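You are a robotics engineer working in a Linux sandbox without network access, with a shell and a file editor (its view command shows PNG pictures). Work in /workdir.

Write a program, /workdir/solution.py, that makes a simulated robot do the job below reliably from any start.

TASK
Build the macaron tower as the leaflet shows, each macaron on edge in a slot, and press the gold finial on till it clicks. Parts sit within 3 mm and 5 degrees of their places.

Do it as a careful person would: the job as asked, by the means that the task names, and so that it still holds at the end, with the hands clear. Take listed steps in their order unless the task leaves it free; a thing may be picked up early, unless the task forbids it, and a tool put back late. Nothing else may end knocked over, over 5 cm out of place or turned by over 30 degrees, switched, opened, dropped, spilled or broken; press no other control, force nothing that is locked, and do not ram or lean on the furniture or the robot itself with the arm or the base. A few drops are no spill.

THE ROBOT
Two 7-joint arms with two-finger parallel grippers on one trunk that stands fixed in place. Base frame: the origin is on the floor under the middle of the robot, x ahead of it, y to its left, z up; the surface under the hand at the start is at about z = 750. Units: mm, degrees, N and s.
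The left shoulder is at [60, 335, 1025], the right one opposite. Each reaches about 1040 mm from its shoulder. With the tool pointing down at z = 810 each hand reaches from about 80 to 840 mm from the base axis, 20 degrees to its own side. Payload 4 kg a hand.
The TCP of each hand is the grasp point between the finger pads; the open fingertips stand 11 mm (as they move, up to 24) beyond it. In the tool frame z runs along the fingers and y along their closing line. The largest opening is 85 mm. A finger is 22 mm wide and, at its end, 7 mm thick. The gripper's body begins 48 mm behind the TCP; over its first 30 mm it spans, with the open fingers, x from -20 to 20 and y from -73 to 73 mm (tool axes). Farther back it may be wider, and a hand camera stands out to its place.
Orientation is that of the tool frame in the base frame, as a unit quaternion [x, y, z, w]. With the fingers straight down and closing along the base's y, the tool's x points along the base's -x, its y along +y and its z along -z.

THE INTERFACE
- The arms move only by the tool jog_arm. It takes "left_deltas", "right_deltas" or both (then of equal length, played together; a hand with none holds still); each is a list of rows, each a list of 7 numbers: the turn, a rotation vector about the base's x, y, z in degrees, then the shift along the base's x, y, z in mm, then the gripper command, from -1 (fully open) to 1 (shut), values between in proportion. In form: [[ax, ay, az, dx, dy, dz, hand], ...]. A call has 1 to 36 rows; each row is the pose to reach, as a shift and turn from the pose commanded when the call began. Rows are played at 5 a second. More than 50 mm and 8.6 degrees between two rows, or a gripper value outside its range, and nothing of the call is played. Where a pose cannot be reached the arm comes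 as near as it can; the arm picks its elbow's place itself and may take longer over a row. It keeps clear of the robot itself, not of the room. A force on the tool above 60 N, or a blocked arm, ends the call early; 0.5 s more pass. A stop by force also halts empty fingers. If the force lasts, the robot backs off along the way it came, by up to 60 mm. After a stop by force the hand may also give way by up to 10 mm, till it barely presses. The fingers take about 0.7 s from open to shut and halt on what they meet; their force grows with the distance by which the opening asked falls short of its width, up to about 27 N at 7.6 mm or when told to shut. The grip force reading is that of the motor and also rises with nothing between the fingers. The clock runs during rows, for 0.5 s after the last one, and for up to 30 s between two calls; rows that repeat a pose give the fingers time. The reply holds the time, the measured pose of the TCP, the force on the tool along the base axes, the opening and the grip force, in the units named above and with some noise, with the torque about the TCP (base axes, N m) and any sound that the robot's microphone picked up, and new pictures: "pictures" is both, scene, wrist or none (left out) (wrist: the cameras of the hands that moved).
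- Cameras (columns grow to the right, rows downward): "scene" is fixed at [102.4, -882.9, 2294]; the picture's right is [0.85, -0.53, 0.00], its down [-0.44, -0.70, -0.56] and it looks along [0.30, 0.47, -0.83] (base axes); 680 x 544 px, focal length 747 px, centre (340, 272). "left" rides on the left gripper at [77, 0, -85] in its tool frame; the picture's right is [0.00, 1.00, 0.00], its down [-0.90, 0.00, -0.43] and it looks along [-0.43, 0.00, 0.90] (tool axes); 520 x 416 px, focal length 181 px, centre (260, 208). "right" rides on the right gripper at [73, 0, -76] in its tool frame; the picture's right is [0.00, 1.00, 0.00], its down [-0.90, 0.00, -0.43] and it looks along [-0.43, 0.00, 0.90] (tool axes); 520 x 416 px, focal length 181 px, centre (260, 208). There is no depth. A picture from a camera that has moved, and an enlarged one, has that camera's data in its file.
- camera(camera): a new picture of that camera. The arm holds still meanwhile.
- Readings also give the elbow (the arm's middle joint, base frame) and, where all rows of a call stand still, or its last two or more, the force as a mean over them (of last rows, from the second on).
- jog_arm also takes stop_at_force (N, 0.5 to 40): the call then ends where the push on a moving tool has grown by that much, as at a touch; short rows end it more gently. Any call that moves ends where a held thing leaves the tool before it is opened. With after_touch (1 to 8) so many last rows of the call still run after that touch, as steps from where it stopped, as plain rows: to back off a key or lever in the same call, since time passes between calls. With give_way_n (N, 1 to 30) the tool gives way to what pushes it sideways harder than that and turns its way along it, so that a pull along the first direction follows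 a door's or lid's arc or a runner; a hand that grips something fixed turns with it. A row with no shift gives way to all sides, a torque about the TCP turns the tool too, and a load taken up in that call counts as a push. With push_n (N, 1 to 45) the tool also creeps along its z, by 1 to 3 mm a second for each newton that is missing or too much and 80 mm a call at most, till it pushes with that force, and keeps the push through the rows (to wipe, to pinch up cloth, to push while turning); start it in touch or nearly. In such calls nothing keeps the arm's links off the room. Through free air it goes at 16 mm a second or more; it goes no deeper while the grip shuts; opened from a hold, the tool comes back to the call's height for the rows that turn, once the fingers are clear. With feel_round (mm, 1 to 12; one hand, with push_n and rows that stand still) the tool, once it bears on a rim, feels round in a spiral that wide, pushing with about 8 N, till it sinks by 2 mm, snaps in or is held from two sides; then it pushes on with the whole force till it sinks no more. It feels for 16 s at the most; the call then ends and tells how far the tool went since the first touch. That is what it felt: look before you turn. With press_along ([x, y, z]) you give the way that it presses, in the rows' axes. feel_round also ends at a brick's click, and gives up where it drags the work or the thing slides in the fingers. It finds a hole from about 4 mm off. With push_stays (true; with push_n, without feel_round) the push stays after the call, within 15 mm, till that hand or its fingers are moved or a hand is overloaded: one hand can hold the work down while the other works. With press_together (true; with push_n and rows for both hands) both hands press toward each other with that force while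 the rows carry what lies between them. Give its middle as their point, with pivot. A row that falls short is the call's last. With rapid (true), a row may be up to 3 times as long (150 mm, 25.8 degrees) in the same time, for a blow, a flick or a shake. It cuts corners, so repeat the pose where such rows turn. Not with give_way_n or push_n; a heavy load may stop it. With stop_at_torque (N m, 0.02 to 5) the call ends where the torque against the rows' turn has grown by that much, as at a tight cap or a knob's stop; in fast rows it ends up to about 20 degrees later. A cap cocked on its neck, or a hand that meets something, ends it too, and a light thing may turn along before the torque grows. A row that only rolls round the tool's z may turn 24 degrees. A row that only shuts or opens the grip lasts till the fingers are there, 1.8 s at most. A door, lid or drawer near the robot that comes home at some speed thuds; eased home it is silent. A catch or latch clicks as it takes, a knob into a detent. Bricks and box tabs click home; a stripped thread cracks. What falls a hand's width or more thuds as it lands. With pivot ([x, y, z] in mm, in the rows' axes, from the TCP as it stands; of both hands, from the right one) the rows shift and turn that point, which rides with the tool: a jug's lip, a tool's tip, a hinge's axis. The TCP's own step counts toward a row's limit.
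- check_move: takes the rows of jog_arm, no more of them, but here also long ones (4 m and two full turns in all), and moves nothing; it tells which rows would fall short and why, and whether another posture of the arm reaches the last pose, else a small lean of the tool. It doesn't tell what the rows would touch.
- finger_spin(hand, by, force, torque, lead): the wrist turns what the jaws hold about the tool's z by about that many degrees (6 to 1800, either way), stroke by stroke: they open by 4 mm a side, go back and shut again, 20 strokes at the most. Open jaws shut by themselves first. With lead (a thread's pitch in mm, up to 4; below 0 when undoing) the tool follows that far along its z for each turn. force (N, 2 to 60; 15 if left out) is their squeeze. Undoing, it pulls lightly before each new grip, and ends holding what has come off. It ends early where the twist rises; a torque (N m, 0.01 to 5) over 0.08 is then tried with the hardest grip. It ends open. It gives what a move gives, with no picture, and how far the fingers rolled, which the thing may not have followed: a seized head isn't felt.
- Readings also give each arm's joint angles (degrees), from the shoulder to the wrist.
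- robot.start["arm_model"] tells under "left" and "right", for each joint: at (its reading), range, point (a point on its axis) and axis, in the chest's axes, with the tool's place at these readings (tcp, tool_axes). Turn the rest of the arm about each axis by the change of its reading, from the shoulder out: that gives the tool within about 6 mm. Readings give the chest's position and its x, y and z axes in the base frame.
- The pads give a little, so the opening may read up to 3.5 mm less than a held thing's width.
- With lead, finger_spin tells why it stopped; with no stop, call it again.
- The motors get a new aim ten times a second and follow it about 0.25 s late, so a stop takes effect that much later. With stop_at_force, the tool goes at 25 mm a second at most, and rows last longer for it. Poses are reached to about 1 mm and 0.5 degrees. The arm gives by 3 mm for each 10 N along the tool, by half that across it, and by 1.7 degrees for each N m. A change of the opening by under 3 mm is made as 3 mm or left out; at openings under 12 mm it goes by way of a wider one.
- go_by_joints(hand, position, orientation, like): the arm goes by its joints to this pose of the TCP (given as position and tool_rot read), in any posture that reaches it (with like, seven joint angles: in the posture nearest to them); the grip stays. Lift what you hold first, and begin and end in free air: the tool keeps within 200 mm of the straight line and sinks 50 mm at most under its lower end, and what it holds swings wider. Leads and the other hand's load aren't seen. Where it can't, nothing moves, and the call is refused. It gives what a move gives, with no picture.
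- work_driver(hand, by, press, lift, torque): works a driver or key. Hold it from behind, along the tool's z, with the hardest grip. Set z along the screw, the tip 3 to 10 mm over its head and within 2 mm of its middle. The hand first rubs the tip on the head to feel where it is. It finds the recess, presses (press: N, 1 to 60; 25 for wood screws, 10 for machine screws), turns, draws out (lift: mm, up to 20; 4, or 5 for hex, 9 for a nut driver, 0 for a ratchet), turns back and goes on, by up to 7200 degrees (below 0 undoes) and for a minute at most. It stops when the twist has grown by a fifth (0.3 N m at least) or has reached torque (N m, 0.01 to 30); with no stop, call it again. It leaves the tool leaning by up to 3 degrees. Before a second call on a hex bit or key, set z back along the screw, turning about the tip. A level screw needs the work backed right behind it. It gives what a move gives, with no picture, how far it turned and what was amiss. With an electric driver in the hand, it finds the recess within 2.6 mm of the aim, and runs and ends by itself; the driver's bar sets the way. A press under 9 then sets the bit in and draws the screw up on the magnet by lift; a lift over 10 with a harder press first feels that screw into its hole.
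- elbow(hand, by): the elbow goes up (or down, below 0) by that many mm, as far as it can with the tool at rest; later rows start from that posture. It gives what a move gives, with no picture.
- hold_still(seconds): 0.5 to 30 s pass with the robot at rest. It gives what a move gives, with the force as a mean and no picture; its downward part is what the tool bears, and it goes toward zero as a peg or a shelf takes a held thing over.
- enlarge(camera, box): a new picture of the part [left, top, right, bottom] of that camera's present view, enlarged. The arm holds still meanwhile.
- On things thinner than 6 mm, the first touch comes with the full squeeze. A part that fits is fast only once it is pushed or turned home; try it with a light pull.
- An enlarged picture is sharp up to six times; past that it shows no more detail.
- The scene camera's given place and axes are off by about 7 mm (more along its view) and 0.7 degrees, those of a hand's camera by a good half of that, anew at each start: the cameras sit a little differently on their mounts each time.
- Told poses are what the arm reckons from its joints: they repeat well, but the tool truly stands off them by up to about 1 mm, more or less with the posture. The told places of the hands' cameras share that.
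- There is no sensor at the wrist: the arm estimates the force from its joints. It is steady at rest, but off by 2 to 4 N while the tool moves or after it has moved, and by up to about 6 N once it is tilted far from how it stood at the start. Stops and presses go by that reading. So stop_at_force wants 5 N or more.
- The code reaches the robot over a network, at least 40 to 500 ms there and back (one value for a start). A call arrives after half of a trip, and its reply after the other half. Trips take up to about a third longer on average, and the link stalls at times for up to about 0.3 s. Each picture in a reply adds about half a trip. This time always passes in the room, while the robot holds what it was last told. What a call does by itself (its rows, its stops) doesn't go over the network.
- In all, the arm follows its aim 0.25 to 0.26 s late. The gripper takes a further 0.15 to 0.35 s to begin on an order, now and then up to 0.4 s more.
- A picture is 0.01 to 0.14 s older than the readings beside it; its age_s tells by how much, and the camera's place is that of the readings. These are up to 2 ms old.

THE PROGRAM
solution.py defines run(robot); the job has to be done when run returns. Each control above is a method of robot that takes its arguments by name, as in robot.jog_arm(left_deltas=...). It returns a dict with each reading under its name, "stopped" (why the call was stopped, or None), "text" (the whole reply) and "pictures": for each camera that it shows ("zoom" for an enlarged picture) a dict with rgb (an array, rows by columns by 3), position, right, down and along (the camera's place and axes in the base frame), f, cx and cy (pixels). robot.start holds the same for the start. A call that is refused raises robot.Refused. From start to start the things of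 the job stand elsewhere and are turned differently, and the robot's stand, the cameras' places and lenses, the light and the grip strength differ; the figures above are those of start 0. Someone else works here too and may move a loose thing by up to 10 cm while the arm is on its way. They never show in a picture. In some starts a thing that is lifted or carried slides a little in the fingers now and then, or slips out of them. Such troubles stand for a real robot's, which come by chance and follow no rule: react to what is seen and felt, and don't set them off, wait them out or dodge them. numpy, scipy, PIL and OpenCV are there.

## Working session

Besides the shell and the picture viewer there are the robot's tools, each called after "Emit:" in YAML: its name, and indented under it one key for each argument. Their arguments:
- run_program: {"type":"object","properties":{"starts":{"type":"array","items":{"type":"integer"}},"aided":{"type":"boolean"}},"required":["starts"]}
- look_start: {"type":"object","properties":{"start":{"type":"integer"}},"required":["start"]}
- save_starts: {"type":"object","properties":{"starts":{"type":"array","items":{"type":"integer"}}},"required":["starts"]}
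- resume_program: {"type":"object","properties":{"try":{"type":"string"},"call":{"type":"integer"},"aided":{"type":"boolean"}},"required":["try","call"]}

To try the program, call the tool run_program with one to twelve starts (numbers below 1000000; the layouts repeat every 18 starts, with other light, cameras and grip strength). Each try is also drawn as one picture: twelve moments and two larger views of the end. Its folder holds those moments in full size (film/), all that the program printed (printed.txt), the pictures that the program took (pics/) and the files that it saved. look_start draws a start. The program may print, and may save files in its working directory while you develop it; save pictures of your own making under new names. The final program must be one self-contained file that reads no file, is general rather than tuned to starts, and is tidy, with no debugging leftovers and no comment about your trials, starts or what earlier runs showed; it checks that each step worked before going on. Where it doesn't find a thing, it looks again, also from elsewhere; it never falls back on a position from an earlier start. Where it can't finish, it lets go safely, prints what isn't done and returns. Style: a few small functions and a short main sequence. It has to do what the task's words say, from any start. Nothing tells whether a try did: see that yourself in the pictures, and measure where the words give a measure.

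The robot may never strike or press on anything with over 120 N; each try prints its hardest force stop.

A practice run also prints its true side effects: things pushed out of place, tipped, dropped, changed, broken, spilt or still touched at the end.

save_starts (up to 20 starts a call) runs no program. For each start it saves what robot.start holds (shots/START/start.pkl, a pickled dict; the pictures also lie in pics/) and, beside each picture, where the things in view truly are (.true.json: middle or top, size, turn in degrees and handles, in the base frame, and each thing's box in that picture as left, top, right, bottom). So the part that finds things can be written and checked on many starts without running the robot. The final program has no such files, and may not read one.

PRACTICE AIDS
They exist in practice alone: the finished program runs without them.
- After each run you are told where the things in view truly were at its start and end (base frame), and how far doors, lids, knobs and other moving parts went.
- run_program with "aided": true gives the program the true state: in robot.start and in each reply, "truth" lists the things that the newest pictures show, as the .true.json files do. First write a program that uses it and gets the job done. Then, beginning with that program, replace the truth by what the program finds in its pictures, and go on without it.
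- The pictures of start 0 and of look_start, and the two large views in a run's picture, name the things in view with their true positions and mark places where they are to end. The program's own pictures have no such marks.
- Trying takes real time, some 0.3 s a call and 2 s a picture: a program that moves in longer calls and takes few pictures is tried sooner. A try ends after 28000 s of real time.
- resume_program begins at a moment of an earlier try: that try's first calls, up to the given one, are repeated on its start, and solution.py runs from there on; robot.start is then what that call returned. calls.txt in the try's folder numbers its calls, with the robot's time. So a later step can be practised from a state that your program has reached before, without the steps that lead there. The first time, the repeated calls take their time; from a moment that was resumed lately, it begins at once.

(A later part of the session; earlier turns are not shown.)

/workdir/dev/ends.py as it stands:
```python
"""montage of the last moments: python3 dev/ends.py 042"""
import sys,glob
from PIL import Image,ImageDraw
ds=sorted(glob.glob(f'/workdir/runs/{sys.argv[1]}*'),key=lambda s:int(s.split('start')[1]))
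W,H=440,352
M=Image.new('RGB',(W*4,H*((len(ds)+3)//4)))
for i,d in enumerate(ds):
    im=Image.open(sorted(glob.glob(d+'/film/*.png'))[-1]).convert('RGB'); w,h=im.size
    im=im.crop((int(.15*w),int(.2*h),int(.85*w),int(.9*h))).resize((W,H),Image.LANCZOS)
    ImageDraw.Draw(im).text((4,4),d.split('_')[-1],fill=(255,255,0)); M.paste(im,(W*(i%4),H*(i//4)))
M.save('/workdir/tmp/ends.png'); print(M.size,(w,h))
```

Emit:
run_program:
  starts: [900,901,902,903,904,905,906,907,908,909,910,911]

```text
start 900: the program ran to its end; ended at 1460 s after 1023 calls; force stops 0; side effects: none; picture: runs/072_start900/film.png
truly, at the start (base frame, mm): tower base middle [640.0, -13.0, 773.0], turned -80.0 degrees; tower column middle [435.0, 233.0, 776.0], turned -134.0 degrees; large tier middle [768.0, 252.0, 768.0], turned -90.0 degrees; tower column middle [521.0, -397.0, 776.0], turned -154.0 degrees; small tier middle [753.0, -338.0, 768.0], turned -76.0 degrees; purple macaron middle [559.0, 274.0, 780.0], turned 3.0 degrees; purple macaron middle [483.0, -258.0, 780.0], turned 11.0 degrees; purple macaron middle [639.0, 162.0, 780.0], turned 3.0 degrees; purple macaron middle [545.0, -187.0, 780.0], turned 11.0 degrees; purple macaron middle [565.0, 158.0, 780.0], turned 3.0 degrees; teal macaron middle [556.0, -244.0, 780.0], turned 11.0 degrees; teal macaron middle [562.0, 216.0, 780.0], turned 3.0 degrees; teal macaron middle [633.0, 278.0, 780.0], turned 3.0 degrees; teal macaron middle [494.0, -315.0, 780.0], turned 11.0 degrees; white macaron middle [473.0, -201.0, 780.0], turned 11.0 degrees; white macaron middle [636.0, 220.0, 780.0], turned 3.0 degrees
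truly, at the end (base frame, mm): tower base middle [640.0, -13.0, 773.0], turned -80.0 degrees; large tier middle [640.0, -13.0, 842.0], turned -170.0 degrees; small tier middle [641.0, -14.0, 906.0], turned -80.0 degrees; purple macaron middle [570.0, -25.0, 784.0], turned 9.0 degrees; purple macaron middle [629.0, -83.0, 784.0], turned 82.0 degrees; purple macaron middle [701.0, -44.0, 784.0], turned -26.0 degrees; teal macaron middle [588.0, -22.0, 848.0], turned 10.0 degrees; teal macaron middle [649.0, -65.0, 848.0], turned 100.0 degrees; white macaron middle [655.0, 22.0, 912.0], turned 70.0 degrees; white macaron middle [667.0, -45.0, 912.0], turned -50.0 degrees; white macaron middle [603.0, -21.0, 912.0], turned 9.0 degrees; tower finial middle [641.0, -14.0, 941.0], turned -165.0 degrees; macaron rack middle [520.0, -252.0, 763.0], turned -79.0 degrees; macaron rack middle [599.0, 218.0, 763.0], turned -87.0 degrees
Trying again: the fingers missed the large tier.
Trying again: the finial is not where it was.
The tower is built.

start 901: the program ran to its end; ended at 1110 s after 892 calls; force stops 0; side effects: none; picture: runs/072_start901/film.png
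truly, at the start (base frame, mm): tower base middle [510.0, -61.0, 773.0], turned -98.0 degrees; tower column middle [471.0, 127.0, 776.0], turned -66.0 degrees; large tier middle [834.0, 288.0, 768.0], turned 123.0 degrees; tower column middle [409.0, -442.0, 776.0], turned 105.0 degrees; small tier middle [745.0, -240.0, 768.0], turned 100.0 degrees; purple macaron middle [551.0, 210.0, 780.0], turned 9.0 degrees; purple macaron middle [481.0, -307.0, 780.0], turned 20.0 degrees; purple macaron middle [641.0, 107.0, 780.0], turned 9.0 degrees; purple macaron middle [531.0, -227.0, 780.0], turned 20.0 degrees; purple macaron middle [568.0, 95.0, 780.0], turned 9.0 degrees; teal macaron middle [550.0, -281.0, 780.0], turned 20.0 degrees; teal macaron middle [560.0, 153.0, 780.0], turned 9.0 degrees; teal macaron middle [624.0, 221.0, 780.0], turned 9.0 degrees; teal macaron middle [501.0, -361.0, 780.0], turned 20.0 degrees; white macaron middle [461.0, -252.0, 780.0], turned 20.0 degrees; white macaron middle [633.0, 164.0, 780.0], turned 9.0 degrees
truly, at the end (base frame, mm): tower base middle [510.0, -61.0, 773.0], turned -98.0 degrees; tower column middle [510.0, -61.0, 810.0], turned -35.0 degrees; large tier middle [510.0, -61.0, 842.0], turned -9.0 degrees; tower column middle [511.0, -61.0, 874.0], turned 95.0 degrees; small tier middle [511.0, -61.0, 906.0], turned 143.0 degrees; purple macaron middle [498.0, 8.0, 784.0], turned -80.0 degrees; purple macaron middle [479.0, -125.0, 784.0], turned 64.0 degrees; purple macaron middle [571.0, -28.0, 784.0], turned 29.0 degrees; purple macaron middle [560.0, -110.0, 784.0], turned -43.0 degrees; purple macaron middle [439.0, -51.0, 784.0], turned -8.0 degrees; teal macaron middle [501.0, -116.0, 848.0],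 turned 81.0 degrees; teal macaron middle [455.0, -53.0, 848.0], turned -9.0 degrees; teal macaron middle [518.0, -8.0, 848.0], turned -99.0 degrees; teal macaron middle [563.0, -69.0, 848.0], turned -7.0 degrees; white macaron middle [471.0, -56.0, 912.0], turned -6.0 degrees; white macaron middle [527.0, -99.0, 912.0], turned -67.0 degrees
Trying again: the finial is not where it was.
The tower is built.

start 902: the program ran to its end; ended at 1109 s after 845 calls; force stops 0; side effects: none; picture: runs/072_start902/film.png
truly, at the start (base frame, mm): tower base middle [690.0, 49.0, 773.0], turned -176.0 degrees; tower column middle [523.0, 388.0, 776.0], turned 75.0 degrees; large tier middle [833.0, 389.0, 768.0], turned 18.0 degrees; tower column middle [402.0, -264.0, 776.0], turned -7.0 degrees; small tier middle [854.0, -261.0, 768.0], turned 154.0 degrees; purple macaron middle [553.0, 318.0, 780.0], turned 0.0 degrees; purple macaron middle [557.0, -190.0, 780.0], turned -33.0 degrees; purple macaron middle [627.0, 202.0, 780.0], turned 0.0 degrees; purple macaron middle [650.0, -181.0, 780.0], turned -33.0 degrees; purple macaron middle [553.0, 202.0, 780.0], turned 0.0 degrees; teal macaron middle [619.0, -229.0, 780.0], turned -33.0 degrees; teal macaron middle [553.0, 260.0, 780.0], turned 0.0 degrees; teal macaron middle [627.0, 318.0, 780.0], turned 0.0 degrees; teal macaron middle [525.0, -238.0, 780.0], turned -33.0 degrees; white macaron middle [588.0, -141.0, 780.0], turned -33.0 degrees; white macaron middle [627.0, 260.0, 780.0], turned 0.0 degrees
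truly, at the end (base frame, mm): tower base middle [690.0, 49.0, 773.0], turned -176.0 degrees; large tier middle [691.0, 49.0, 842.0], turned -14.0 degrees; small tier middle [692.0, 48.0, 906.0], turned 137.0 degrees; purple macaron middle [622.0, 66.0, 784.0], turned -15.0 degrees; purple macaron middle [652.0, -11.0, 784.0], turned 57.0 degrees; purple macaron middle [734.0, -4.0, 784.0], turned -49.0 degrees; teal macaron middle [677.0, -5.0, 848.0], turned 76.0 degrees; teal macaron middle [639.0, 62.0, 848.0], turned -14.0 degrees; teal macaron middle [704.0, 102.0, 848.0], turned 76.0 degrees; white macaron middle [718.0, 78.0, 912.0], turned 47.0 degrees; white macaron middle [704.0, 12.0, 912.0], turned -73.0 degrees; white macaron middle [651.0, 58.0, 912.0], turned -13.0 degrees; tower finial middle [692.0, 48.0, 941.0], turned -98.0 degrees; macaron rack middle [590.0, 260.0, 763.0], turned -90.0 degrees; macaron rack middle [588.0, -210.0, 763.0], turned -123.0 degrees
The tower is built.

start 903: the program ran to its end; ended at 1279 s after 876 calls; force stops 0; side effects: none; picture: runs/072_start903/film.png
truly, at the start (base frame, mm): tower base middle [625.0, -61.0, 773.0], turned 93.0 degrees; tower column middle [508.0, 101.0, 776.0], turned 44.0 degrees; large tier middle [876.0, 292.0, 768.0], turned -11.0 degrees; tower column middle [502.0, -448.0, 776.0], turned -142.0 degrees; small tier middle [684.0, -271.0, 768.0], turned 75.0 degrees; purple macaron middle [598.0, 213.0, 780.0], turned -3.0 degrees; purple macaron middle [456.0, -290.0, 780.0], turned 4.0 degrees; purple macaron middle [667.0, 93.0, 780.0], turned -3.0 degrees; purple macaron middle [526.0, -227.0, 780.0], turned 4.0 degrees; purple macaron middle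 [593.0, 97.0, 780.0], turned -3.0 degrees; teal macaron middle [530.0, -285.0, 780.0], turned 4.0 degrees; teal macaron middle [595.0, 155.0, 780.0], turned -3.0 degrees; teal macaron middle [672.0, 209.0, 780.0], turned -3.0 degrees; teal macaron middle [461.0, -348.0, 780.0], turned 4.0 degrees; white macaron middle [452.0, -232.0, 780.0], turned 4.0 degrees; white macaron middle [669.0, 151.0, 780.0], turned -3.0 degrees
truly, at the end (base frame, mm): tower base middle [625.0, -61.0, 773.0], turned 93.0 degrees; large tier middle [626.0, -61.0, 842.0], turned -33.0 degrees; small tier middle [627.0, -61.0, 906.0], turned 119.0 degrees; purple macaron middle [566.0, -23.0, 784.0], turned -32.0 degrees; purple macaron middle [650.0, -126.0, 784.0], turned -69.0 degrees; purple macaron middle [570.0, -107.0, 784.0], turned 40.0 degrees; teal macaron middle [597.0, -107.0, 848.0], turned 58.0 degrees; teal macaron middle [582.0, -32.0, 848.0], turned -33.0 degrees; teal macaron middle [670.0, -90.0, 848.0], turned -33.0 degrees; white macaron middle [661.0, -42.0, 912.0], turned 29.0 degrees; white macaron middle [593.0, -41.0, 912.0], turned -31.0 degrees; white macaron middle [627.0, -99.0, 912.0], turned 89.0 degrees; tower finial middle [627.0, -61.0, 941.0], turned -30.0 degrees; macaron rack middle [493.0, -288.0, 763.0], turned -86.0 degrees
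The tower is built.

start 904: the program ran to its end; ended at 1027 s after 842 calls; force stops 0; side effects: none; picture: runs/072_start904/film.png
truly, at the start (base frame, mm): tower base middle [574.0, -3.0, 773.0], turned -100.0 degrees; tower column middle [739.0, 282.0, 776.0], turned -176.0 degrees; large tier middle [815.0, 93.0, 768.0], turned -79.0 degrees; tower column middle [676.0, -419.0, 776.0], turned 96.0 degrees; small tier middle [798.0, -327.0, 768.0], turned -75.0 degrees; purple macaron middle [594.0, 298.0, 780.0], turned -7.0 degrees; purple macaron middle [566.0, -221.0, 780.0], turned -2.0 degrees; purple macaron middle [653.0, 174.0, 780.0], turned -7.0 degrees; purple macaron middle [642.0, -165.0, 780.0], turned -2.0 degrees; purple macaron middle [580.0, 183.0, 780.0], turned -7.0 degrees; teal macaron middle [640.0, -223.0, 780.0], turned -2.0 degrees; teal macaron middle [587.0, 241.0, 780.0], turned -7.0 degrees; teal macaron middle [668.0, 289.0, 780.0], turned -7.0 degrees; teal macaron middle [564.0, -278.0, 780.0], turned -2.0 degrees; white macaron middle [568.0, -163.0, 780.0], turned -2.0 degrees; white macaron middle [660.0, 231.0, 780.0], turned -7.0 degrees
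truly, at the end (base frame, mm): tower base middle [574.0, -3.0, 773.0], turned -100.0 degrees; large tier middle [575.0, -3.0, 842.0], turned -99.0 degrees; small tier middle [576.0, -3.0, 906.0], turned 22.0 degrees; purple macaron middle [504.0, 9.0, 784.0], turned -10.0 degrees; purple macaron middle [623.0, -53.0, 784.0], turned -47.0 degrees; purple macaron middle [540.0, -65.0, 784.0], turned 62.0 degrees; teal macaron middle [567.0, -57.0, 848.0], turned 81.0 degrees; teal macaron middle [522.0, 5.0, 848.0], turned -8.0 degrees; teal macaron middle [629.0, -11.0, 848.0], turned -9.0 degrees; white macaron middle [602.0, 29.0, 912.0], turned 52.0 degrees; white macaron middle [591.0, -42.0, 912.0], turned -68.0 degrees; white macaron middle [536.0, 2.0, 912.0], turned -8.0 degrees; tower finial middle [576.0, -3.0, 941.0], turned -94.0 degrees; macaron rack middle [603.0, -222.0, 763.0], turned -92.0 degrees; macaron rack middle [623.0, 235.0, 763.0], turned -97.0 degrees
The tower is built.

start 905: the program ran to its end; ended at 958 s after 805 calls; force stops 0; side effects: none; picture: runs/072_start905/film.png
truly, at the start (base frame, mm): tower base middle [649.0, 1.0, 773.0], turned -86.0 degrees; tower column middle [478.0, 116.0, 776.0], turned 92.0 degrees; large tier middle [807.0, 357.0, 768.0], turned 156.0 degrees; tower column middle [727.0, -179.0, 776.0], turned -166.0 degrees; small tier middle [774.0, -359.0, 768.0], turned 1.0 degrees; purple macaron middle [569.0, 291.0, 780.0], turned -10.0 degrees; purple macaron middle [464.0, -243.0, 780.0], turned 18.0 degrees; purple macaron middle [621.0, 163.0, 780.0], turned -10.0 degrees; purple macaron middle [516.0, -165.0, 780.0], turned 18.0 degrees; purple macaron middle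 [548.0, 176.0, 780.0], turned -10.0 degrees; teal macaron middle [534.0, -221.0, 780.0], turned 18.0 degrees; teal macaron middle [558.0, 234.0, 780.0], turned -10.0 degrees; teal macaron middle [642.0, 277.0, 780.0], turned -10.0 degrees; teal macaron middle [481.0, -298.0, 780.0], turned 18.0 degrees; white macaron middle [446.0, -188.0, 780.0], turned 18.0 degrees; white macaron middle [631.0, 220.0, 780.0], turned -10.0 degrees
truly, at the end (base frame, mm): tower base middle [649.0, 1.0, 773.0], turned -86.0 degrees; large tier middle [650.0, 1.0, 842.0], turned 93.0 degrees; small tier middle [650.0, 1.0, 906.0], turned 35.0 degrees; purple macaron middle [707.0, -37.0, 784.0], turned -32.0 degrees; purple macaron middle [579.0, -4.0, 784.0], turned 3.0 degrees; purple macaron middle [633.0, -66.0, 784.0], turned 76.0 degrees; teal macaron middle [597.0, -2.0, 848.0], turned 3.0 degrees; teal macaron middle [652.0, -52.0, 848.0], turned 93.0 degrees; white macaron middle [667.0, 36.0, 912.0], turned 65.0 degrees; white macaron middle [674.0, -33.0, 912.0], turned -56.0 degrees; white macaron middle [612.0, -2.0, 912.0], turned 4.0 degrees; tower finial middle [650.0, 1.0, 941.0], turned -95.0 degrees; macaron rack middle [499.0, -232.0, 763.0], turned -72.0 degrees; macaron rack middle [595.0, 227.0, 763.0], turned -100.0 degrees
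The tower is built.

start 906: the program ran to its end; ended at 960 s after 853 calls; force stops 0; side effects: none; picture: runs/072_start906/film.png
truly, at the start (base frame, mm): tower base middle [654.0, 44.0, 773.0], turned -91.0 degrees; tower column middle [480.0, 49.0, 776.0], turned -98.0 degrees; large tier middle [778.0, 384.0, 768.0], turned 99.0 degrees; tower column middle [386.0, -331.0, 776.0], turned -59.0 degrees; small tier middle [740.0, -155.0, 768.0], turned -94.0 degrees; purple macaron middle [480.0, 328.0, 780.0], turned -18.0 degrees; purple macaron middle [499.0, -172.0, 780.0], turned -4.0 degrees; purple macaron middle [514.0, 195.0, 780.0], turned -18.0 degrees; purple macaron middle [577.0, -119.0, 780.0], turned -4.0 degrees; purple macaron middle [444.0, 218.0, 780.0], turned -18.0 degrees; teal macaron middle [573.0, -177.0, 780.0], turned -4.0 degrees; teal macaron middle [462.0, 273.0, 780.0], turned -18.0 degrees; teal macaron middle [550.0, 305.0, 780.0], turned -18.0 degrees; teal macaron middle [495.0, -230.0, 780.0], turned -4.0 degrees; white macaron middle [503.0, -114.0, 780.0], turned -4.0 degrees; white macaron middle [532.0, 250.0, 780.0], turned -18.0 degrees
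truly, at the end (base frame, mm): tower base middle [654.0, 44.0, 773.0], turned -91.0 degrees; large tier middle [655.0, 44.0, 842.0], turned 89.0 degrees; tower column middle [655.0, 44.0, 874.0], turned -150.0 degrees; small tier middle [655.0, 44.0, 906.0], turned -90.0 degrees; purple macaron middle [584.0, 45.0, 784.0], turned -1.0 degrees; purple macaron middle [709.0, 3.0, 784.0], turned -37.0 degrees; purple macaron middle [631.0, -22.0, 784.0], turned 71.0 degrees; teal macaron middle [602.0, 44.0, 848.0], turned -1.0 degrees; teal macaron middle [707.0, 43.0, 848.0], turned -1.0 degrees; teal macaron middle [653.0, -9.0, 848.0], turned 89.0 degrees; white macaron middle [674.0, 79.0, 912.0], turned 59.0 degrees; white macaron middle [676.0, 9.0, 912.0], turned -60.0 degrees; white macaron middle [616.0, 45.0, 912.0], turned 0.0 degrees; tower finial middle [655.0, 44.0, 941.0], turned 16.0 degrees; macaron rack middle [497.0, 262.0, 763.0], turned -108.0 degrees; macaron rack middle [536.0, -174.0, 763.0], turned -94.0 degrees
The tower is built.

start 907: the program ran to its end; ended at 1021 s after 893 calls; force stops 0; side effects: none; picture: runs/072_start907/film.png
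truly, at the start (base frame, mm): tower base middle [612.0, -49.0, 773.0], turned -89.0 degrees; tower column middle [528.0, 335.0, 776.0], turned -113.0 degrees; large tier middle [801.0, 275.0, 768.0], turned -24.0 degrees; tower column middle [698.0, -550.0, 776.0], turned 13.0 degrees; small tier middle [828.0, -391.0, 768.0], turned -135.0 degrees; purple macaron middle [532.0, 230.0, 780.0], turned -10.0 degrees; purple macaron middle [452.0, -297.0, 780.0], turned 34.0 degrees; purple macaron middle [584.0, 103.0, 780.0], turned -10.0 degrees; purple macaron middle [480.0, -208.0, 780.0], turned 34.0 degrees; purple macaron middle [512.0, 116.0, 780.0], turned -10.0 degrees; teal macaron middle [513.0, -256.0, 780.0], turned 34.0 degrees; teal macaron middle [522.0, 173.0, 780.0], turned -10.0 degrees; teal macaron middle [605.0, 217.0, 780.0], turned -10.0 degrees; teal macaron middle [484.0, -345.0, 780.0], turned 34.0 degrees; white macaron middle [419.0, -249.0, 780.0], turned 34.0 degrees; white macaron middle [595.0, 160.0, 780.0], turned -10.0 degrees
truly, at the end (base frame, mm): tower base middle [610.0, -49.0, 773.0], turned -89.0 degrees; large tier middle [611.0, -49.0, 842.0], turned -88.0 degrees; small tier middle [612.0, -49.0, 906.0], turned -89.0 degrees; purple macaron middle [541.0, -51.0, 784.0], turned 1.0 degrees; purple macaron middle [665.0, -8.0, 784.0], turned 37.0 degrees; purple macaron middle [591.0, -116.0, 784.0], turned 73.0 degrees; purple macaron middle [588.0, 16.0, 784.0], turned -71.0 degrees; teal macaron middle [667.0, -47.0, 848.0], turned 2.0 degrees; teal macaron middle [559.0, -51.0, 848.0], turned 2.0 degrees; teal macaron middle [610.0, 4.0, 848.0], turned -88.0 degrees; white macaron middle [631.0, -16.0, 912.0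], turned 61.0 degrees; white macaron middle [631.0, -83.0, 912.0], turned -59.0 degrees; white macaron middle [572.0, -49.0, 912.0], turned 2.0 degrees; tower finial middle [612.0, -49.0, 941.0], turned 91.0 degrees; macaron rack middle [482.0, -277.0, 763.0], turned -56.0 degrees; macaron rack middle [558.0, 167.0, 763.0], turned -100.0 degrees
The tower is built.

start 908: the program ran to its end; ended at 1113 s after 830 calls; force stops 0; side effects: none; picture: runs/072_start908/film.png
truly, at the start (base frame, mm): tower base middle [701.0, 37.0, 773.0], turned 82.0 degrees; tower column middle [410.0, 263.0, 776.0], turned -82.0 degrees; large tier middle [586.0, 476.0, 768.0], turned 12.0 degrees; tower column middle [592.0, -204.0, 776.0], turned -41.0 degrees; small tier middle [884.0, -275.0, 768.0], turned 98.0 degrees; purple macaron middle [536.0, 310.0, 780.0], turned 13.0 degrees; purple macaron middle [453.0, -69.0, 780.0], turned 9.0 degrees; purple macaron middle [635.0, 214.0, 780.0], turned 13.0 degrees; purple macaron middle [517.0, 0.0, 780.0], turned 9.0 degrees; purple macaron middle [563.0, 197.0, 780.0], turned 13.0 degrees; teal macaron middle [526.0, -58.0, 780.0], turned 9.0 degrees; teal macaron middle [550.0, 254.0, 780.0], turned 13.0 degrees; teal macaron middle [608.0, 327.0, 780.0], turned 13.0 degrees; teal macaron middle [462.0, -127.0, 780.0], turned 9.0 degrees; white macaron middle [444.0, -12.0, 780.0], turned 9.0 degrees; white macaron middle [622.0, 271.0, 780.0], turned 13.0 degrees
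truly, at the end (base frame, mm): tower base middle [701.0, 37.0, 773.0], turned 82.0 degrees; large tier middle [702.0, 37.0, 842.0], turned -62.0 degrees; tower column middle [702.0, 38.0, 874.0], turned -72.0 degrees; small tier middle [702.0, 38.0, 906.0], turned 178.0 degrees; purple macaron middle [652.0, 85.0, 784.0], turned -45.0 degrees; purple macaron middle [641.0, 5.0, 784.0], turned 28.0 degrees; purple macaron middle [712.0, -32.0, 784.0], turned -80.0 degrees; purple macaron middle [732.0, 100.0, 784.0], turned 64.0 degrees; purple macaron middle [770.0, 27.0, 784.0], turned -9.0 degrees; teal macaron middle [750.0, 62.0, 848.0], turned 28.0 degrees; teal macaron middle [726.0, -10.0, 848.0], turned -63.0 degrees; teal macaron middle [678.0, 84.0, 848.0], turned -62.0 degrees; teal macaron middle [655.0, 13.0, 848.0], turned 28.0 degrees; white macaron middle [704.0, 78.0, 912.0], turned -93.0 degrees; white macaron middle [735.0, 18.0, 912.0], turned -32.0 degrees; white macaron middle [668.0, 20.0, 912.0], turned 29.0 degrees
The tower is built.

start 909: the program ran to its end; ended at 1055 s after 854 calls; force stops 0; side effects: none; picture: runs/072_start909/film.png
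truly, at the start (base frame, mm): tower base middle [595.0, -15.0, 773.0], turned 88.0 degrees; tower column middle [687.0, 387.0, 776.0], turned -25.0 degrees; large tier middle [865.0, 342.0, 768.0], turned -82.0 degrees; tower column middle [489.0, -381.0, 776.0], turned 93.0 degrees; small tier middle [769.0, -319.0, 768.0], turned 5.0 degrees; purple macaron middle [572.0, 286.0, 780.0], turned 4.0 degrees; purple macaron middle [527.0, -257.0, 780.0], turned -5.0 degrees; purple macaron middle [653.0, 175.0, 780.0], turned 4.0 degrees; purple macaron middle [606.0, -207.0, 780.0], turned -5.0 degrees; purple macaron middle [579.0, 170.0, 780.0], turned 4.0 degrees; teal macaron middle [601.0, -264.0, 780.0], turned -5.0 degrees; teal macaron middle [576.0, 228.0, 780.0], turned 4.0 degrees; teal macaron middle [646.0, 291.0, 780.0], turned 4.0 degrees; teal macaron middle [522.0, -315.0, 780.0], turned -5.0 degrees; white macaron middle [533.0, -200.0, 780.0], turned -5.0 degrees; white macaron middle [649.0, 233.0, 780.0], turned 4.0 degrees
truly, at the end (base frame, mm): tower base middle [595.0, -15.0, 773.0], turned 87.0 degrees; large tier middle [596.0, -15.0, 842.0], turned -147.0 degrees; small tier middle [596.0, -15.0, 906.0], turned 64.0 degrees; purple macaron middle [620.0, 50.0, 784.0], turned -112.0 degrees; purple macaron middle [537.0, -54.0, 784.0], turned 34.0 degrees; purple macaron middle [541.0, 28.0, 784.0], turned -38.0 degrees; purple macaron middle [614.0, -84.0, 784.0], turned 105.0 degrees; teal macaron middle [567.0, 30.0, 848.0], turned -57.0 degrees; teal macaron middle [550.0, -44.0, 848.0], turned 33.0 degrees; white macaron middle [634.0, -32.0, 912.0], turned -26.0 degrees; white macaron middle [593.0, 24.0, 912.0], turned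 -86.0 degrees; white macaron middle [563.0, -38.0, 912.0], turned 34.0 degrees; tower finial middle [596.0, -15.0, 941.0], turned -142.0 degrees; macaron rack middle [564.0, -261.0, 763.0], turned -95.0 degrees; macaron rack middle [612.0, 230.0, 763.0], turned -86.0 degrees
The tower is built.

start 910: the program ran to its end; ended at 1054 s after 894 calls; force stops 0; side effects: none; picture: runs/072_start910/film.png
truly, at the start (base frame, mm): tower base middle [722.0, 45.0, 773.0], turned -94.0 degrees; tower column middle [639.0, 414.0, 776.0], turned 11.0 degrees; large tier middle [834.0, 386.0, 768.0], turned -86.0 degrees; tower column middle [592.0, -365.0, 776.0], turned -100.0 degrees; small tier middle [850.0, -330.0, 768.0], turned -143.0 degrees; purple macaron middle [554.0, 308.0, 780.0], turned 15.0 degrees; purple macaron middle [554.0, -213.0, 780.0], turned -3.0 degrees; purple macaron middle [655.0, 215.0, 780.0], turned 15.0 degrees; purple macaron middle [630.0, -159.0, 780.0], turned -3.0 degrees; purple macaron middle [584.0, 196.0, 780.0], turned 15.0 degrees; teal macaron middle [628.0, -217.0, 780.0], turned -3.0 degrees; teal macaron middle [569.0, 252.0, 780.0], turned 15.0 degrees; teal macaron middle [625.0, 327.0, 780.0], turned 15.0 degrees; teal macaron middle [551.0, -271.0, 780.0], turned -3.0 degrees; white macaron middle [556.0, -155.0, 780.0], turned -3.0 degrees; white macaron middle [640.0, 271.0, 780.0], turned 15.0 degrees
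truly, at the end (base frame, mm): tower base middle [722.0, 45.0, 773.0], turned -94.0 degrees; large tier middle [723.0, 46.0, 842.0], turned -93.0 degrees; small tier middle [723.0, 46.0, 906.0], turned -92.0 degrees; purple macaron middle [775.0, 1.0, 784.0], turned -40.0 degrees; purple macaron middle [695.0, -21.0, 784.0], turned 68.0 degrees; purple macaron middle [653.0, 50.0, 784.0], turned -2.0 degrees; teal macaron middle [719.0, -9.0, 848.0], turned 87.0 degrees; teal macaron middle [776.0, 42.0, 848.0], turned -4.0 degrees; teal macaron middle [667.0, 48.0, 848.0], turned -3.0 degrees; white macaron middle [744.0, 80.0, 912.0], turned 58.0 degrees; white macaron middle [741.0, 11.0, 912.0], turned -62.0 degrees; white macaron middle [682.0, 47.0, 912.0], turned -2.0 degrees; tower finial middle [723.0, 46.0, 941.0], turned -118.0 degrees; macaron rack middle [605.0, 261.0, 763.0], turned -75.0 degrees; macaron rack middle [591.0, -216.0, 763.0], turned -93.0 degrees
The tower is built.

start 911: the program ran to its end; ended at 985 s after 875 calls; force stops 0; side effects: none; picture: runs/072_start911/film.png
truly, at the start (base frame, mm): tower base middle [696.0, 36.0, 773.0], turned -92.0 degrees; tower column middle [815.0, 423.0, 776.0], turned -82.0 degrees; large tier middle [857.0, 292.0, 768.0], turned -89.0 degrees; tower column middle [666.0, -437.0, 776.0], turned 85.0 degrees; small tier middle [867.0, -319.0, 768.0], turned 2.0 degrees; purple macaron middle [644.0, 343.0, 780.0], turned -10.0 degrees; purple macaron middle [653.0, -180.0, 780.0], turned 0.0 degrees; purple macaron middle [697.0, 216.0, 780.0], turned -10.0 degrees; purple macaron middle [727.0, -122.0, 780.0], turned 0.0 degrees; purple macaron middle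 [624.0, 229.0, 780.0], turned -10.0 degrees; teal macaron middle [727.0, -180.0, 780.0], turned 0.0 degrees; teal macaron middle [634.0, 286.0, 780.0], turned -10.0 degrees; teal macaron middle [717.0, 331.0, 780.0], turned -10.0 degrees; teal macaron middle [653.0, -238.0, 780.0], turned 0.0 degrees; white macaron middle [653.0, -122.0, 780.0], turned 0.0 degrees; white macaron middle [707.0, 273.0, 780.0], turned -10.0 degrees
truly, at the end (base frame, mm): tower base middle [696.0, 36.0, 773.0], turned -92.0 degrees; large tier middle [696.0, 36.0, 842.0], turned -91.0 degrees; small tier middle [697.0, 36.0, 906.0], turned 28.0 degrees; purple macaron middle [676.0, 102.0, 784.0], turned -74.0 degrees; purple macaron middle [672.0, -28.0, 784.0], turned 70.0 degrees; purple macaron middle [627.0, 39.0, 784.0], turned -2.0 degrees; purple macaron middle [754.0, 75.0, 784.0], turned 34.0 degrees; purple macaron middle [750.0, -7.0, 784.0], turned -38.0 degrees; teal macaron middle [696.0, -20.0, 848.0], turned 89.0 degrees; teal macaron middle [697.0, 91.0, 848.0], turned -91.0 degrees; teal macaron middle [749.0, 35.0, 848.0], turned -1.0 degrees; teal macaron middle [644.0, 36.0, 848.0], turned -1.0 degrees; white macaron middle [656.0, 38.0, 912.0], turned -2.0 degrees; white macaron middle [715.0, 2.0, 912.0], turned -62.0 degrees; white macaron middle [719.0, 69.0, 912.0], turned 58.0 degrees; tower finial middle [697.0, 36.0, 941.0], turned 14.0 degrees
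The tower is built.
```

```bash
cd /workdir; python3 dev/ends.py 072; python3 dev/full.py 072; cat dev/full.py | head -30; cat tmp/m56.py | cut -c1-200 | head -30; ls runs/072_start900
```

```text
(1760, 1056) (640, 400)
"""the hand-camera views of each plate when full: python3 dev/full.py 047"""
import sys,glob,json,cv2,numpy as np
from PIL import Image,ImageDraw
ds=sorted(glob.glob(f'/workdir/runs/{sys.argv[1]}*'),key=lambda s:int(s.split('start')[1]))
W,H=290,232; M=Image.new('RGB',(W*6,H*((len(ds)*2+5)//6)))
for i,d in enumerate(ds):
    best={}
    for p in sorted(glob.glob(d+'/pics/*_zoom.png'),key=lambda p:int(p.split('/')[-1].split('_')[0])):
        j=json.load(open(p[:-3]+'json'))
        if j['position'][2]<950: continue
        a=np.float32(Image.open(p).convert('RGB').resize((130,104))); r,g,b=a.transpose(2,0,1); l=a.mean(2)+10
        m={'p':((r+b)/2-g)/l>.2,'t':((g-r)/l>.45)}
        for k,n,o in(('p',5,'t'),('t',4,None)):
            m[k][-12:]=0; c,_,st,_=cv2.connectedComponentsWithStats(cv2.morphologyEx(np.uint8(m[k]),cv2.MORPH_CLOSE,np.ones((5,5))))
            big=np.sort(st[1:,4])[::-1]
            if len(big)>=n and big[n-1]>best.get(k,(0,))[0] and big[0]<900: best[k]=(big[n-1],p)
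    for q,k in enumerate('pt'):
        if k in best:
            im=Image.open(best[k][1]).convert('RGB').resize((W,H),Image.LANCZOS); ImageDraw.Draw(im).text((3,3),d.split('_')[-1]+' '+best[k][1].split('/')[-1],fill=(255,255,0)); n=2*i+q; M.paste(im,(W*(n%6),H*(n//6)))
M.save('/workdir/tmp/full.png')
import numpy as np
R={720:((640,-13,-80),(640,-14,-80),(641,-14,-81),(641,-14),[(701,-44,-26),(570,-25,10)],[(588,-23,10),(631,41,-80)],[(655,25,69),(668,-46,-51),(603,-20,9)]),
721:((510,-61,-98),(510,-62,-8),(510,-61,142),(510,-61),[(478,-125,64),(497,8,-81),(560,-108,-44),(439,-52,-8)],[(501,-116,82),(455,-53,-8),(563,-70,-8)],[(469,-55,-7),(526,-99,-68),(535,-28,52)]),
722:((690,49,-176),(691,48,-13),(692,49,136),(692,49),[(623,65,-15),(653,-9,58),(686,118,-86)],[(679,-6,77),(639,60,-13),(703,102,77)],[(719,79,46),(702,12,-74),(652,60,-14)]),
723:((625,-61,93),(625,-61,-124),(626,-60,117),(626,-60),[(567,-23,-34),(642,5,-105),(570,-105,38)],[(595,-104,55),(581,-31,-34),(654,-17,56)],[(660,-42,27),(593,-39,-33),(623,-100,88)]),
724:((574,-3,-100),(574,-4,-100),(574,-3,20),(574,-3),[(504,10,-10),(542,-65,62),(622,-53,-46)],[(628,-14,-10),(520,6,-11),(565,-56,81)],[(600,29,50),(588,-42,-69),(534,3,-10)]),
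725:((649,0,-86),(650,0,94),(650,1,36),(650,1),[(580,-5,4),(631,-68,75),(707,-36,-32)],[(654,-52,94),(597,-4,4)],[(666,36,66),(675,-33,-54),(612,-2,6)]),
726:((654,44,-91),(654,44,88),(655,44,-90),(655,44),[(584,45,-1),(632,-21,71),(709,2,-36)],[(651,-12,88),(707,41,-2),(602,46,-2)],[(674,78,59),(674,11,-60),(616,44,0)]),
727:((612,-49,-89),(612,-50,-89),(613,-49,-90),(613,-49),[(668,-88,-35),(542,-50,2),(591,-116,73)],[(668,-48,1),(559,-51,2),(614,-103,91)],[(633,-15,59),(632,-83,-60),(575,-49,0)]),
728:((701,37,82),(701,36,-61),(701,37,179),(701,37),[(651,85,-44),(640,5,28),(712,-32,-80),(732,101,63)],[(748,62,29),(675,82,-61),(653,9,29)],[(702,78,-91),(735,16,-31),(667,19,29)]),
729:((595,-15,88),(595,-15,-147),(595,-16,64),(595,-16),[(540,28,-39),(614,-83,105),(536,-54,34)],[(551,-45,33)],[(562,-37,34),(591,26,-86),(631,-33,-26)]),
731:((696,36,-92),(696,36,-90),(697,36,28),(697,36),[(627,39,-2),(753,74,34),(677,103,-74)],[(697,91,-91),(644,35,0)],[(656,38,-2),(716,1,-63),(718,68,58)])}
s=open('/workdir/tmp/m42.py').read(); exec(s[s.index('w=lambda'):])
calls.txt
film
film.png
pics
printed.txt
solution.py
```

View /workdir/tmp/full.png

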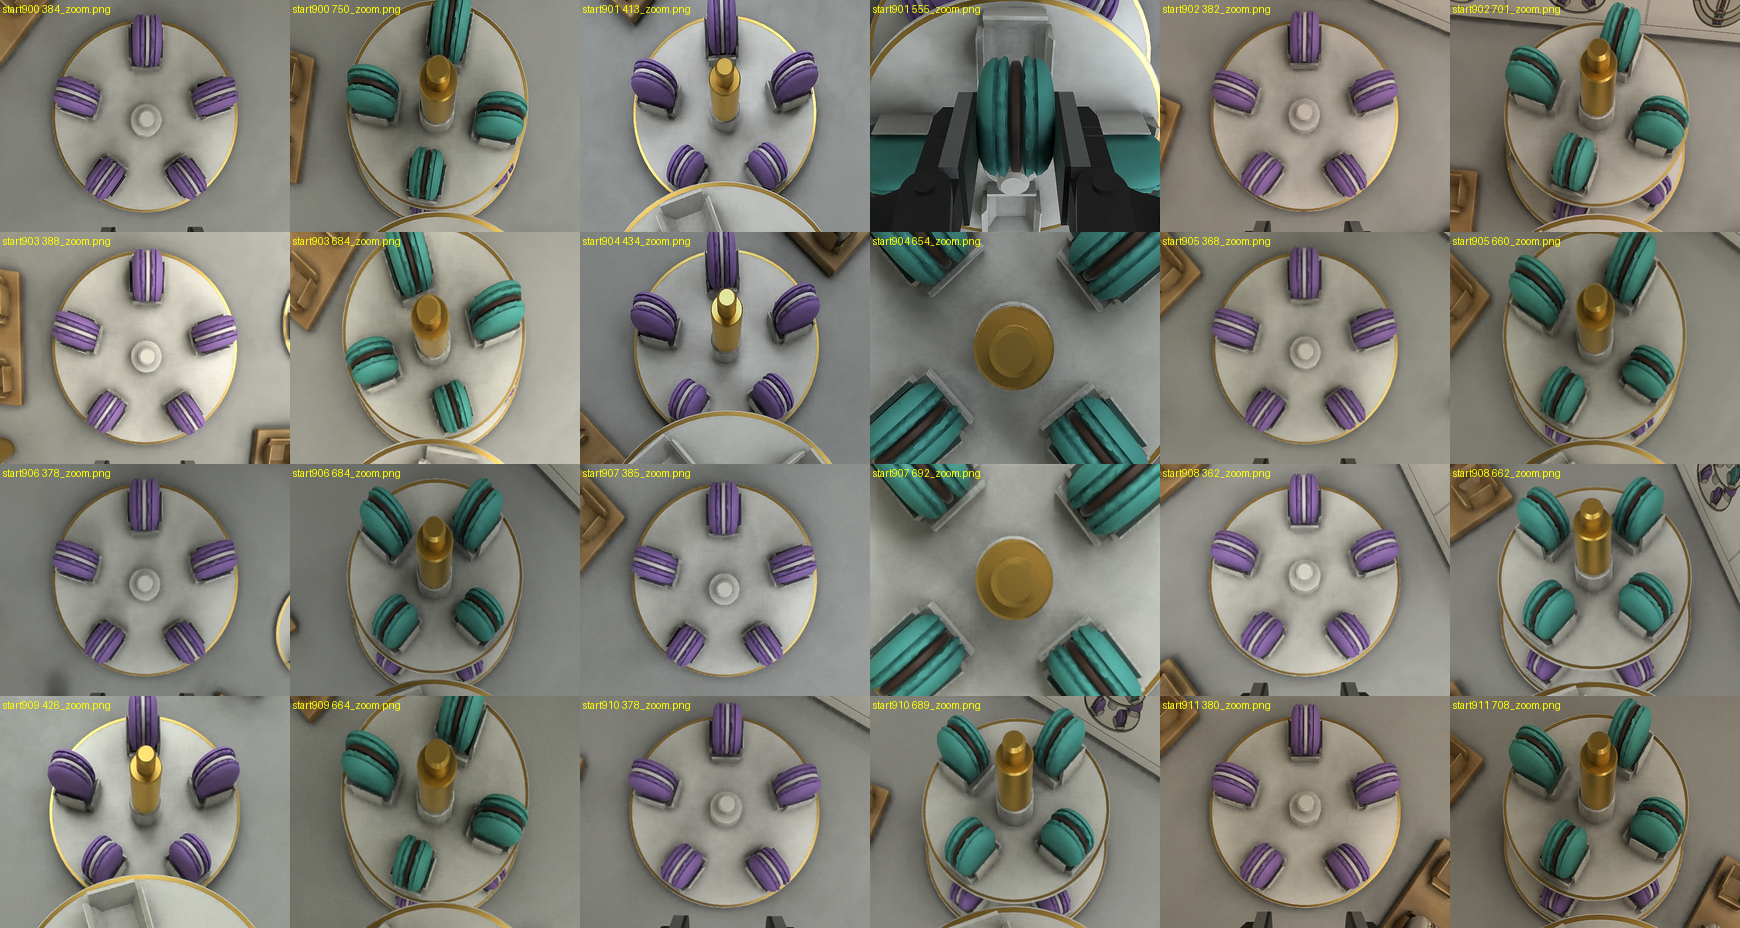

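```bash
cd /workdir && cmp solution.py tmp/final_v31.py && echo same && grep -c -E 'truth|pickle|_log' solution.py; wc -l solution.py; ls; ls -d tries/* 2>/dev/null | tail -5; cat dev/ends.py; cat tmp/m56.py
```

```text
same
0
1278 solution.py
dev
pics
runs
shots
solution.py
src
start0
tmp
"""montage of the last moments: python3 dev/ends.py 042"""
import sys,glob
from PIL import Image,ImageDraw
ds=sorted(glob.glob(f'/workdir/runs/{sys.argv[1]}*'),key=lambda s:int(s.split('start')[1]))
W,H=440,352
M=Image.new('RGB',(W*4,H*((len(ds)+3)//4)))
for i,d in enumerate(ds):
    im=Image.open(sorted(glob.glob(d+'/film/*.png'))[-1]).convert('RGB'); w,h=im.size
    im=im.crop((int(.15*w),int(.2*h),int(.85*w),int(.9*h))).resize((W,H),Image.LANCZOS)
    ImageDraw.Draw(im).text((4,4),d.split('_')[-1],fill=(255,255,0)); M.paste(im,(W*(i%4),H*(i//4)))
M.save('/workdir/tmp/ends.png'); print(M.size,(w,h))
import numpy as np
R={720:((640,-13,-80),(640,-14,-80),(641,-14,-81),(641,-14),[(701,-44,-26),(570,-25,10)],[(588,-23,10),(631,41,-80)],[(655,25,69),(668,-46,-51),(603,-20,9)]),
721:((510,-61,-98),(510,-62,-8),(510,-61,142),(510,-61),[(478,-125,64),(497,8,-81),(560,-108,-44),(439,-52,-8)],[(501,-116,82),(455,-53,-8),(563,-70,-8)],[(469,-55,-7),(526,-99,-68),(535,-28,52)]),
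722:((690,49,-176),(691,48,-13),(692,49,136),(692,49),[(623,65,-15),(653,-9,58),(686,118,-86)],[(679,-6,77),(639,60,-13),(703,102,77)],[(719,79,46),(702,12,-74),(652,60,-14)]),
723:((625,-61,93),(625,-61,-124),(626,-60,117),(626,-60),[(567,-23,-34),(642,5,-105),(570,-105,38)],[(595,-104,55),(581,-31,-34),(654,-17,56)],[(660,-42,27),(593,-39,-33),(623,-100,88)]),
724:((574,-3,-100),(574,-4,-100),(574,-3,20),(574,-3),[(504,10,-10),(542,-65,62),(622,-53,-46)],[(628,-14,-10),(520,6,-11),(565,-56,81)],[(600,29,50),(588,-42,-69),(534,3,-10)]),
725:((649,0,-86),(650,0,94),(650,1,36),(650,1),[(580,-5,4),(631,-68,75),(707,-36,-32)],[(654,-52,94),(597,-4,4)],[(666,36,66),(675,-33,-54),(612,-2,6)]),
726:((654,44,-91),(654,44,88),(655,44,-90),(655,44),[(584,45,-1),(632,-21,71),(709,2,-36)],[(651,-12,88),(707,41,-2),(602,46,-2)],[(674,78,59),(674,11,-60),(616,44,0)]),
727:((612,-49,-89),(612,-50,-89),(613,-49,-90),(613,-49),[(668,-88,-35),(542,-50,2),(591,-116,73)],[(668,-48,1),(559,-51,2),(614,-103,91)],[(633,-15,59),(632,-83,-60),(575,-49,0)]),
728:((701,37,82),(701,36,-61),(701,37,179),(701,37),[(651,85,-44),(640,5,28),(712,-32,-80),(732,101,63)],[(748,62,29),(675,82,-61),(653,9,29)],[(702,78,-91),(735,16,-31),(667,19,29)]),
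729:((595,-15,88),(595,-15,-147),(595,-16,64),(595,-16),[(540,28,-39),(614,-83,105),(536,-54,34)],[(551,-45,33)],[(562,-37,34),(591,26,-86),(631,-33,-26)]),
731:((696,36,-92),(696,36,-90),(697,36,28),(697,36),[(627,39,-2),(753,74,34),(677,103,-74)],[(697,91,-91),(644,35,0)],[(656,38,-2),(716,1,-63),(718,68,58)])}
s=open('/workdir/tmp/m42.py').read(); exec(s[s.index('w=lambda'):])
```

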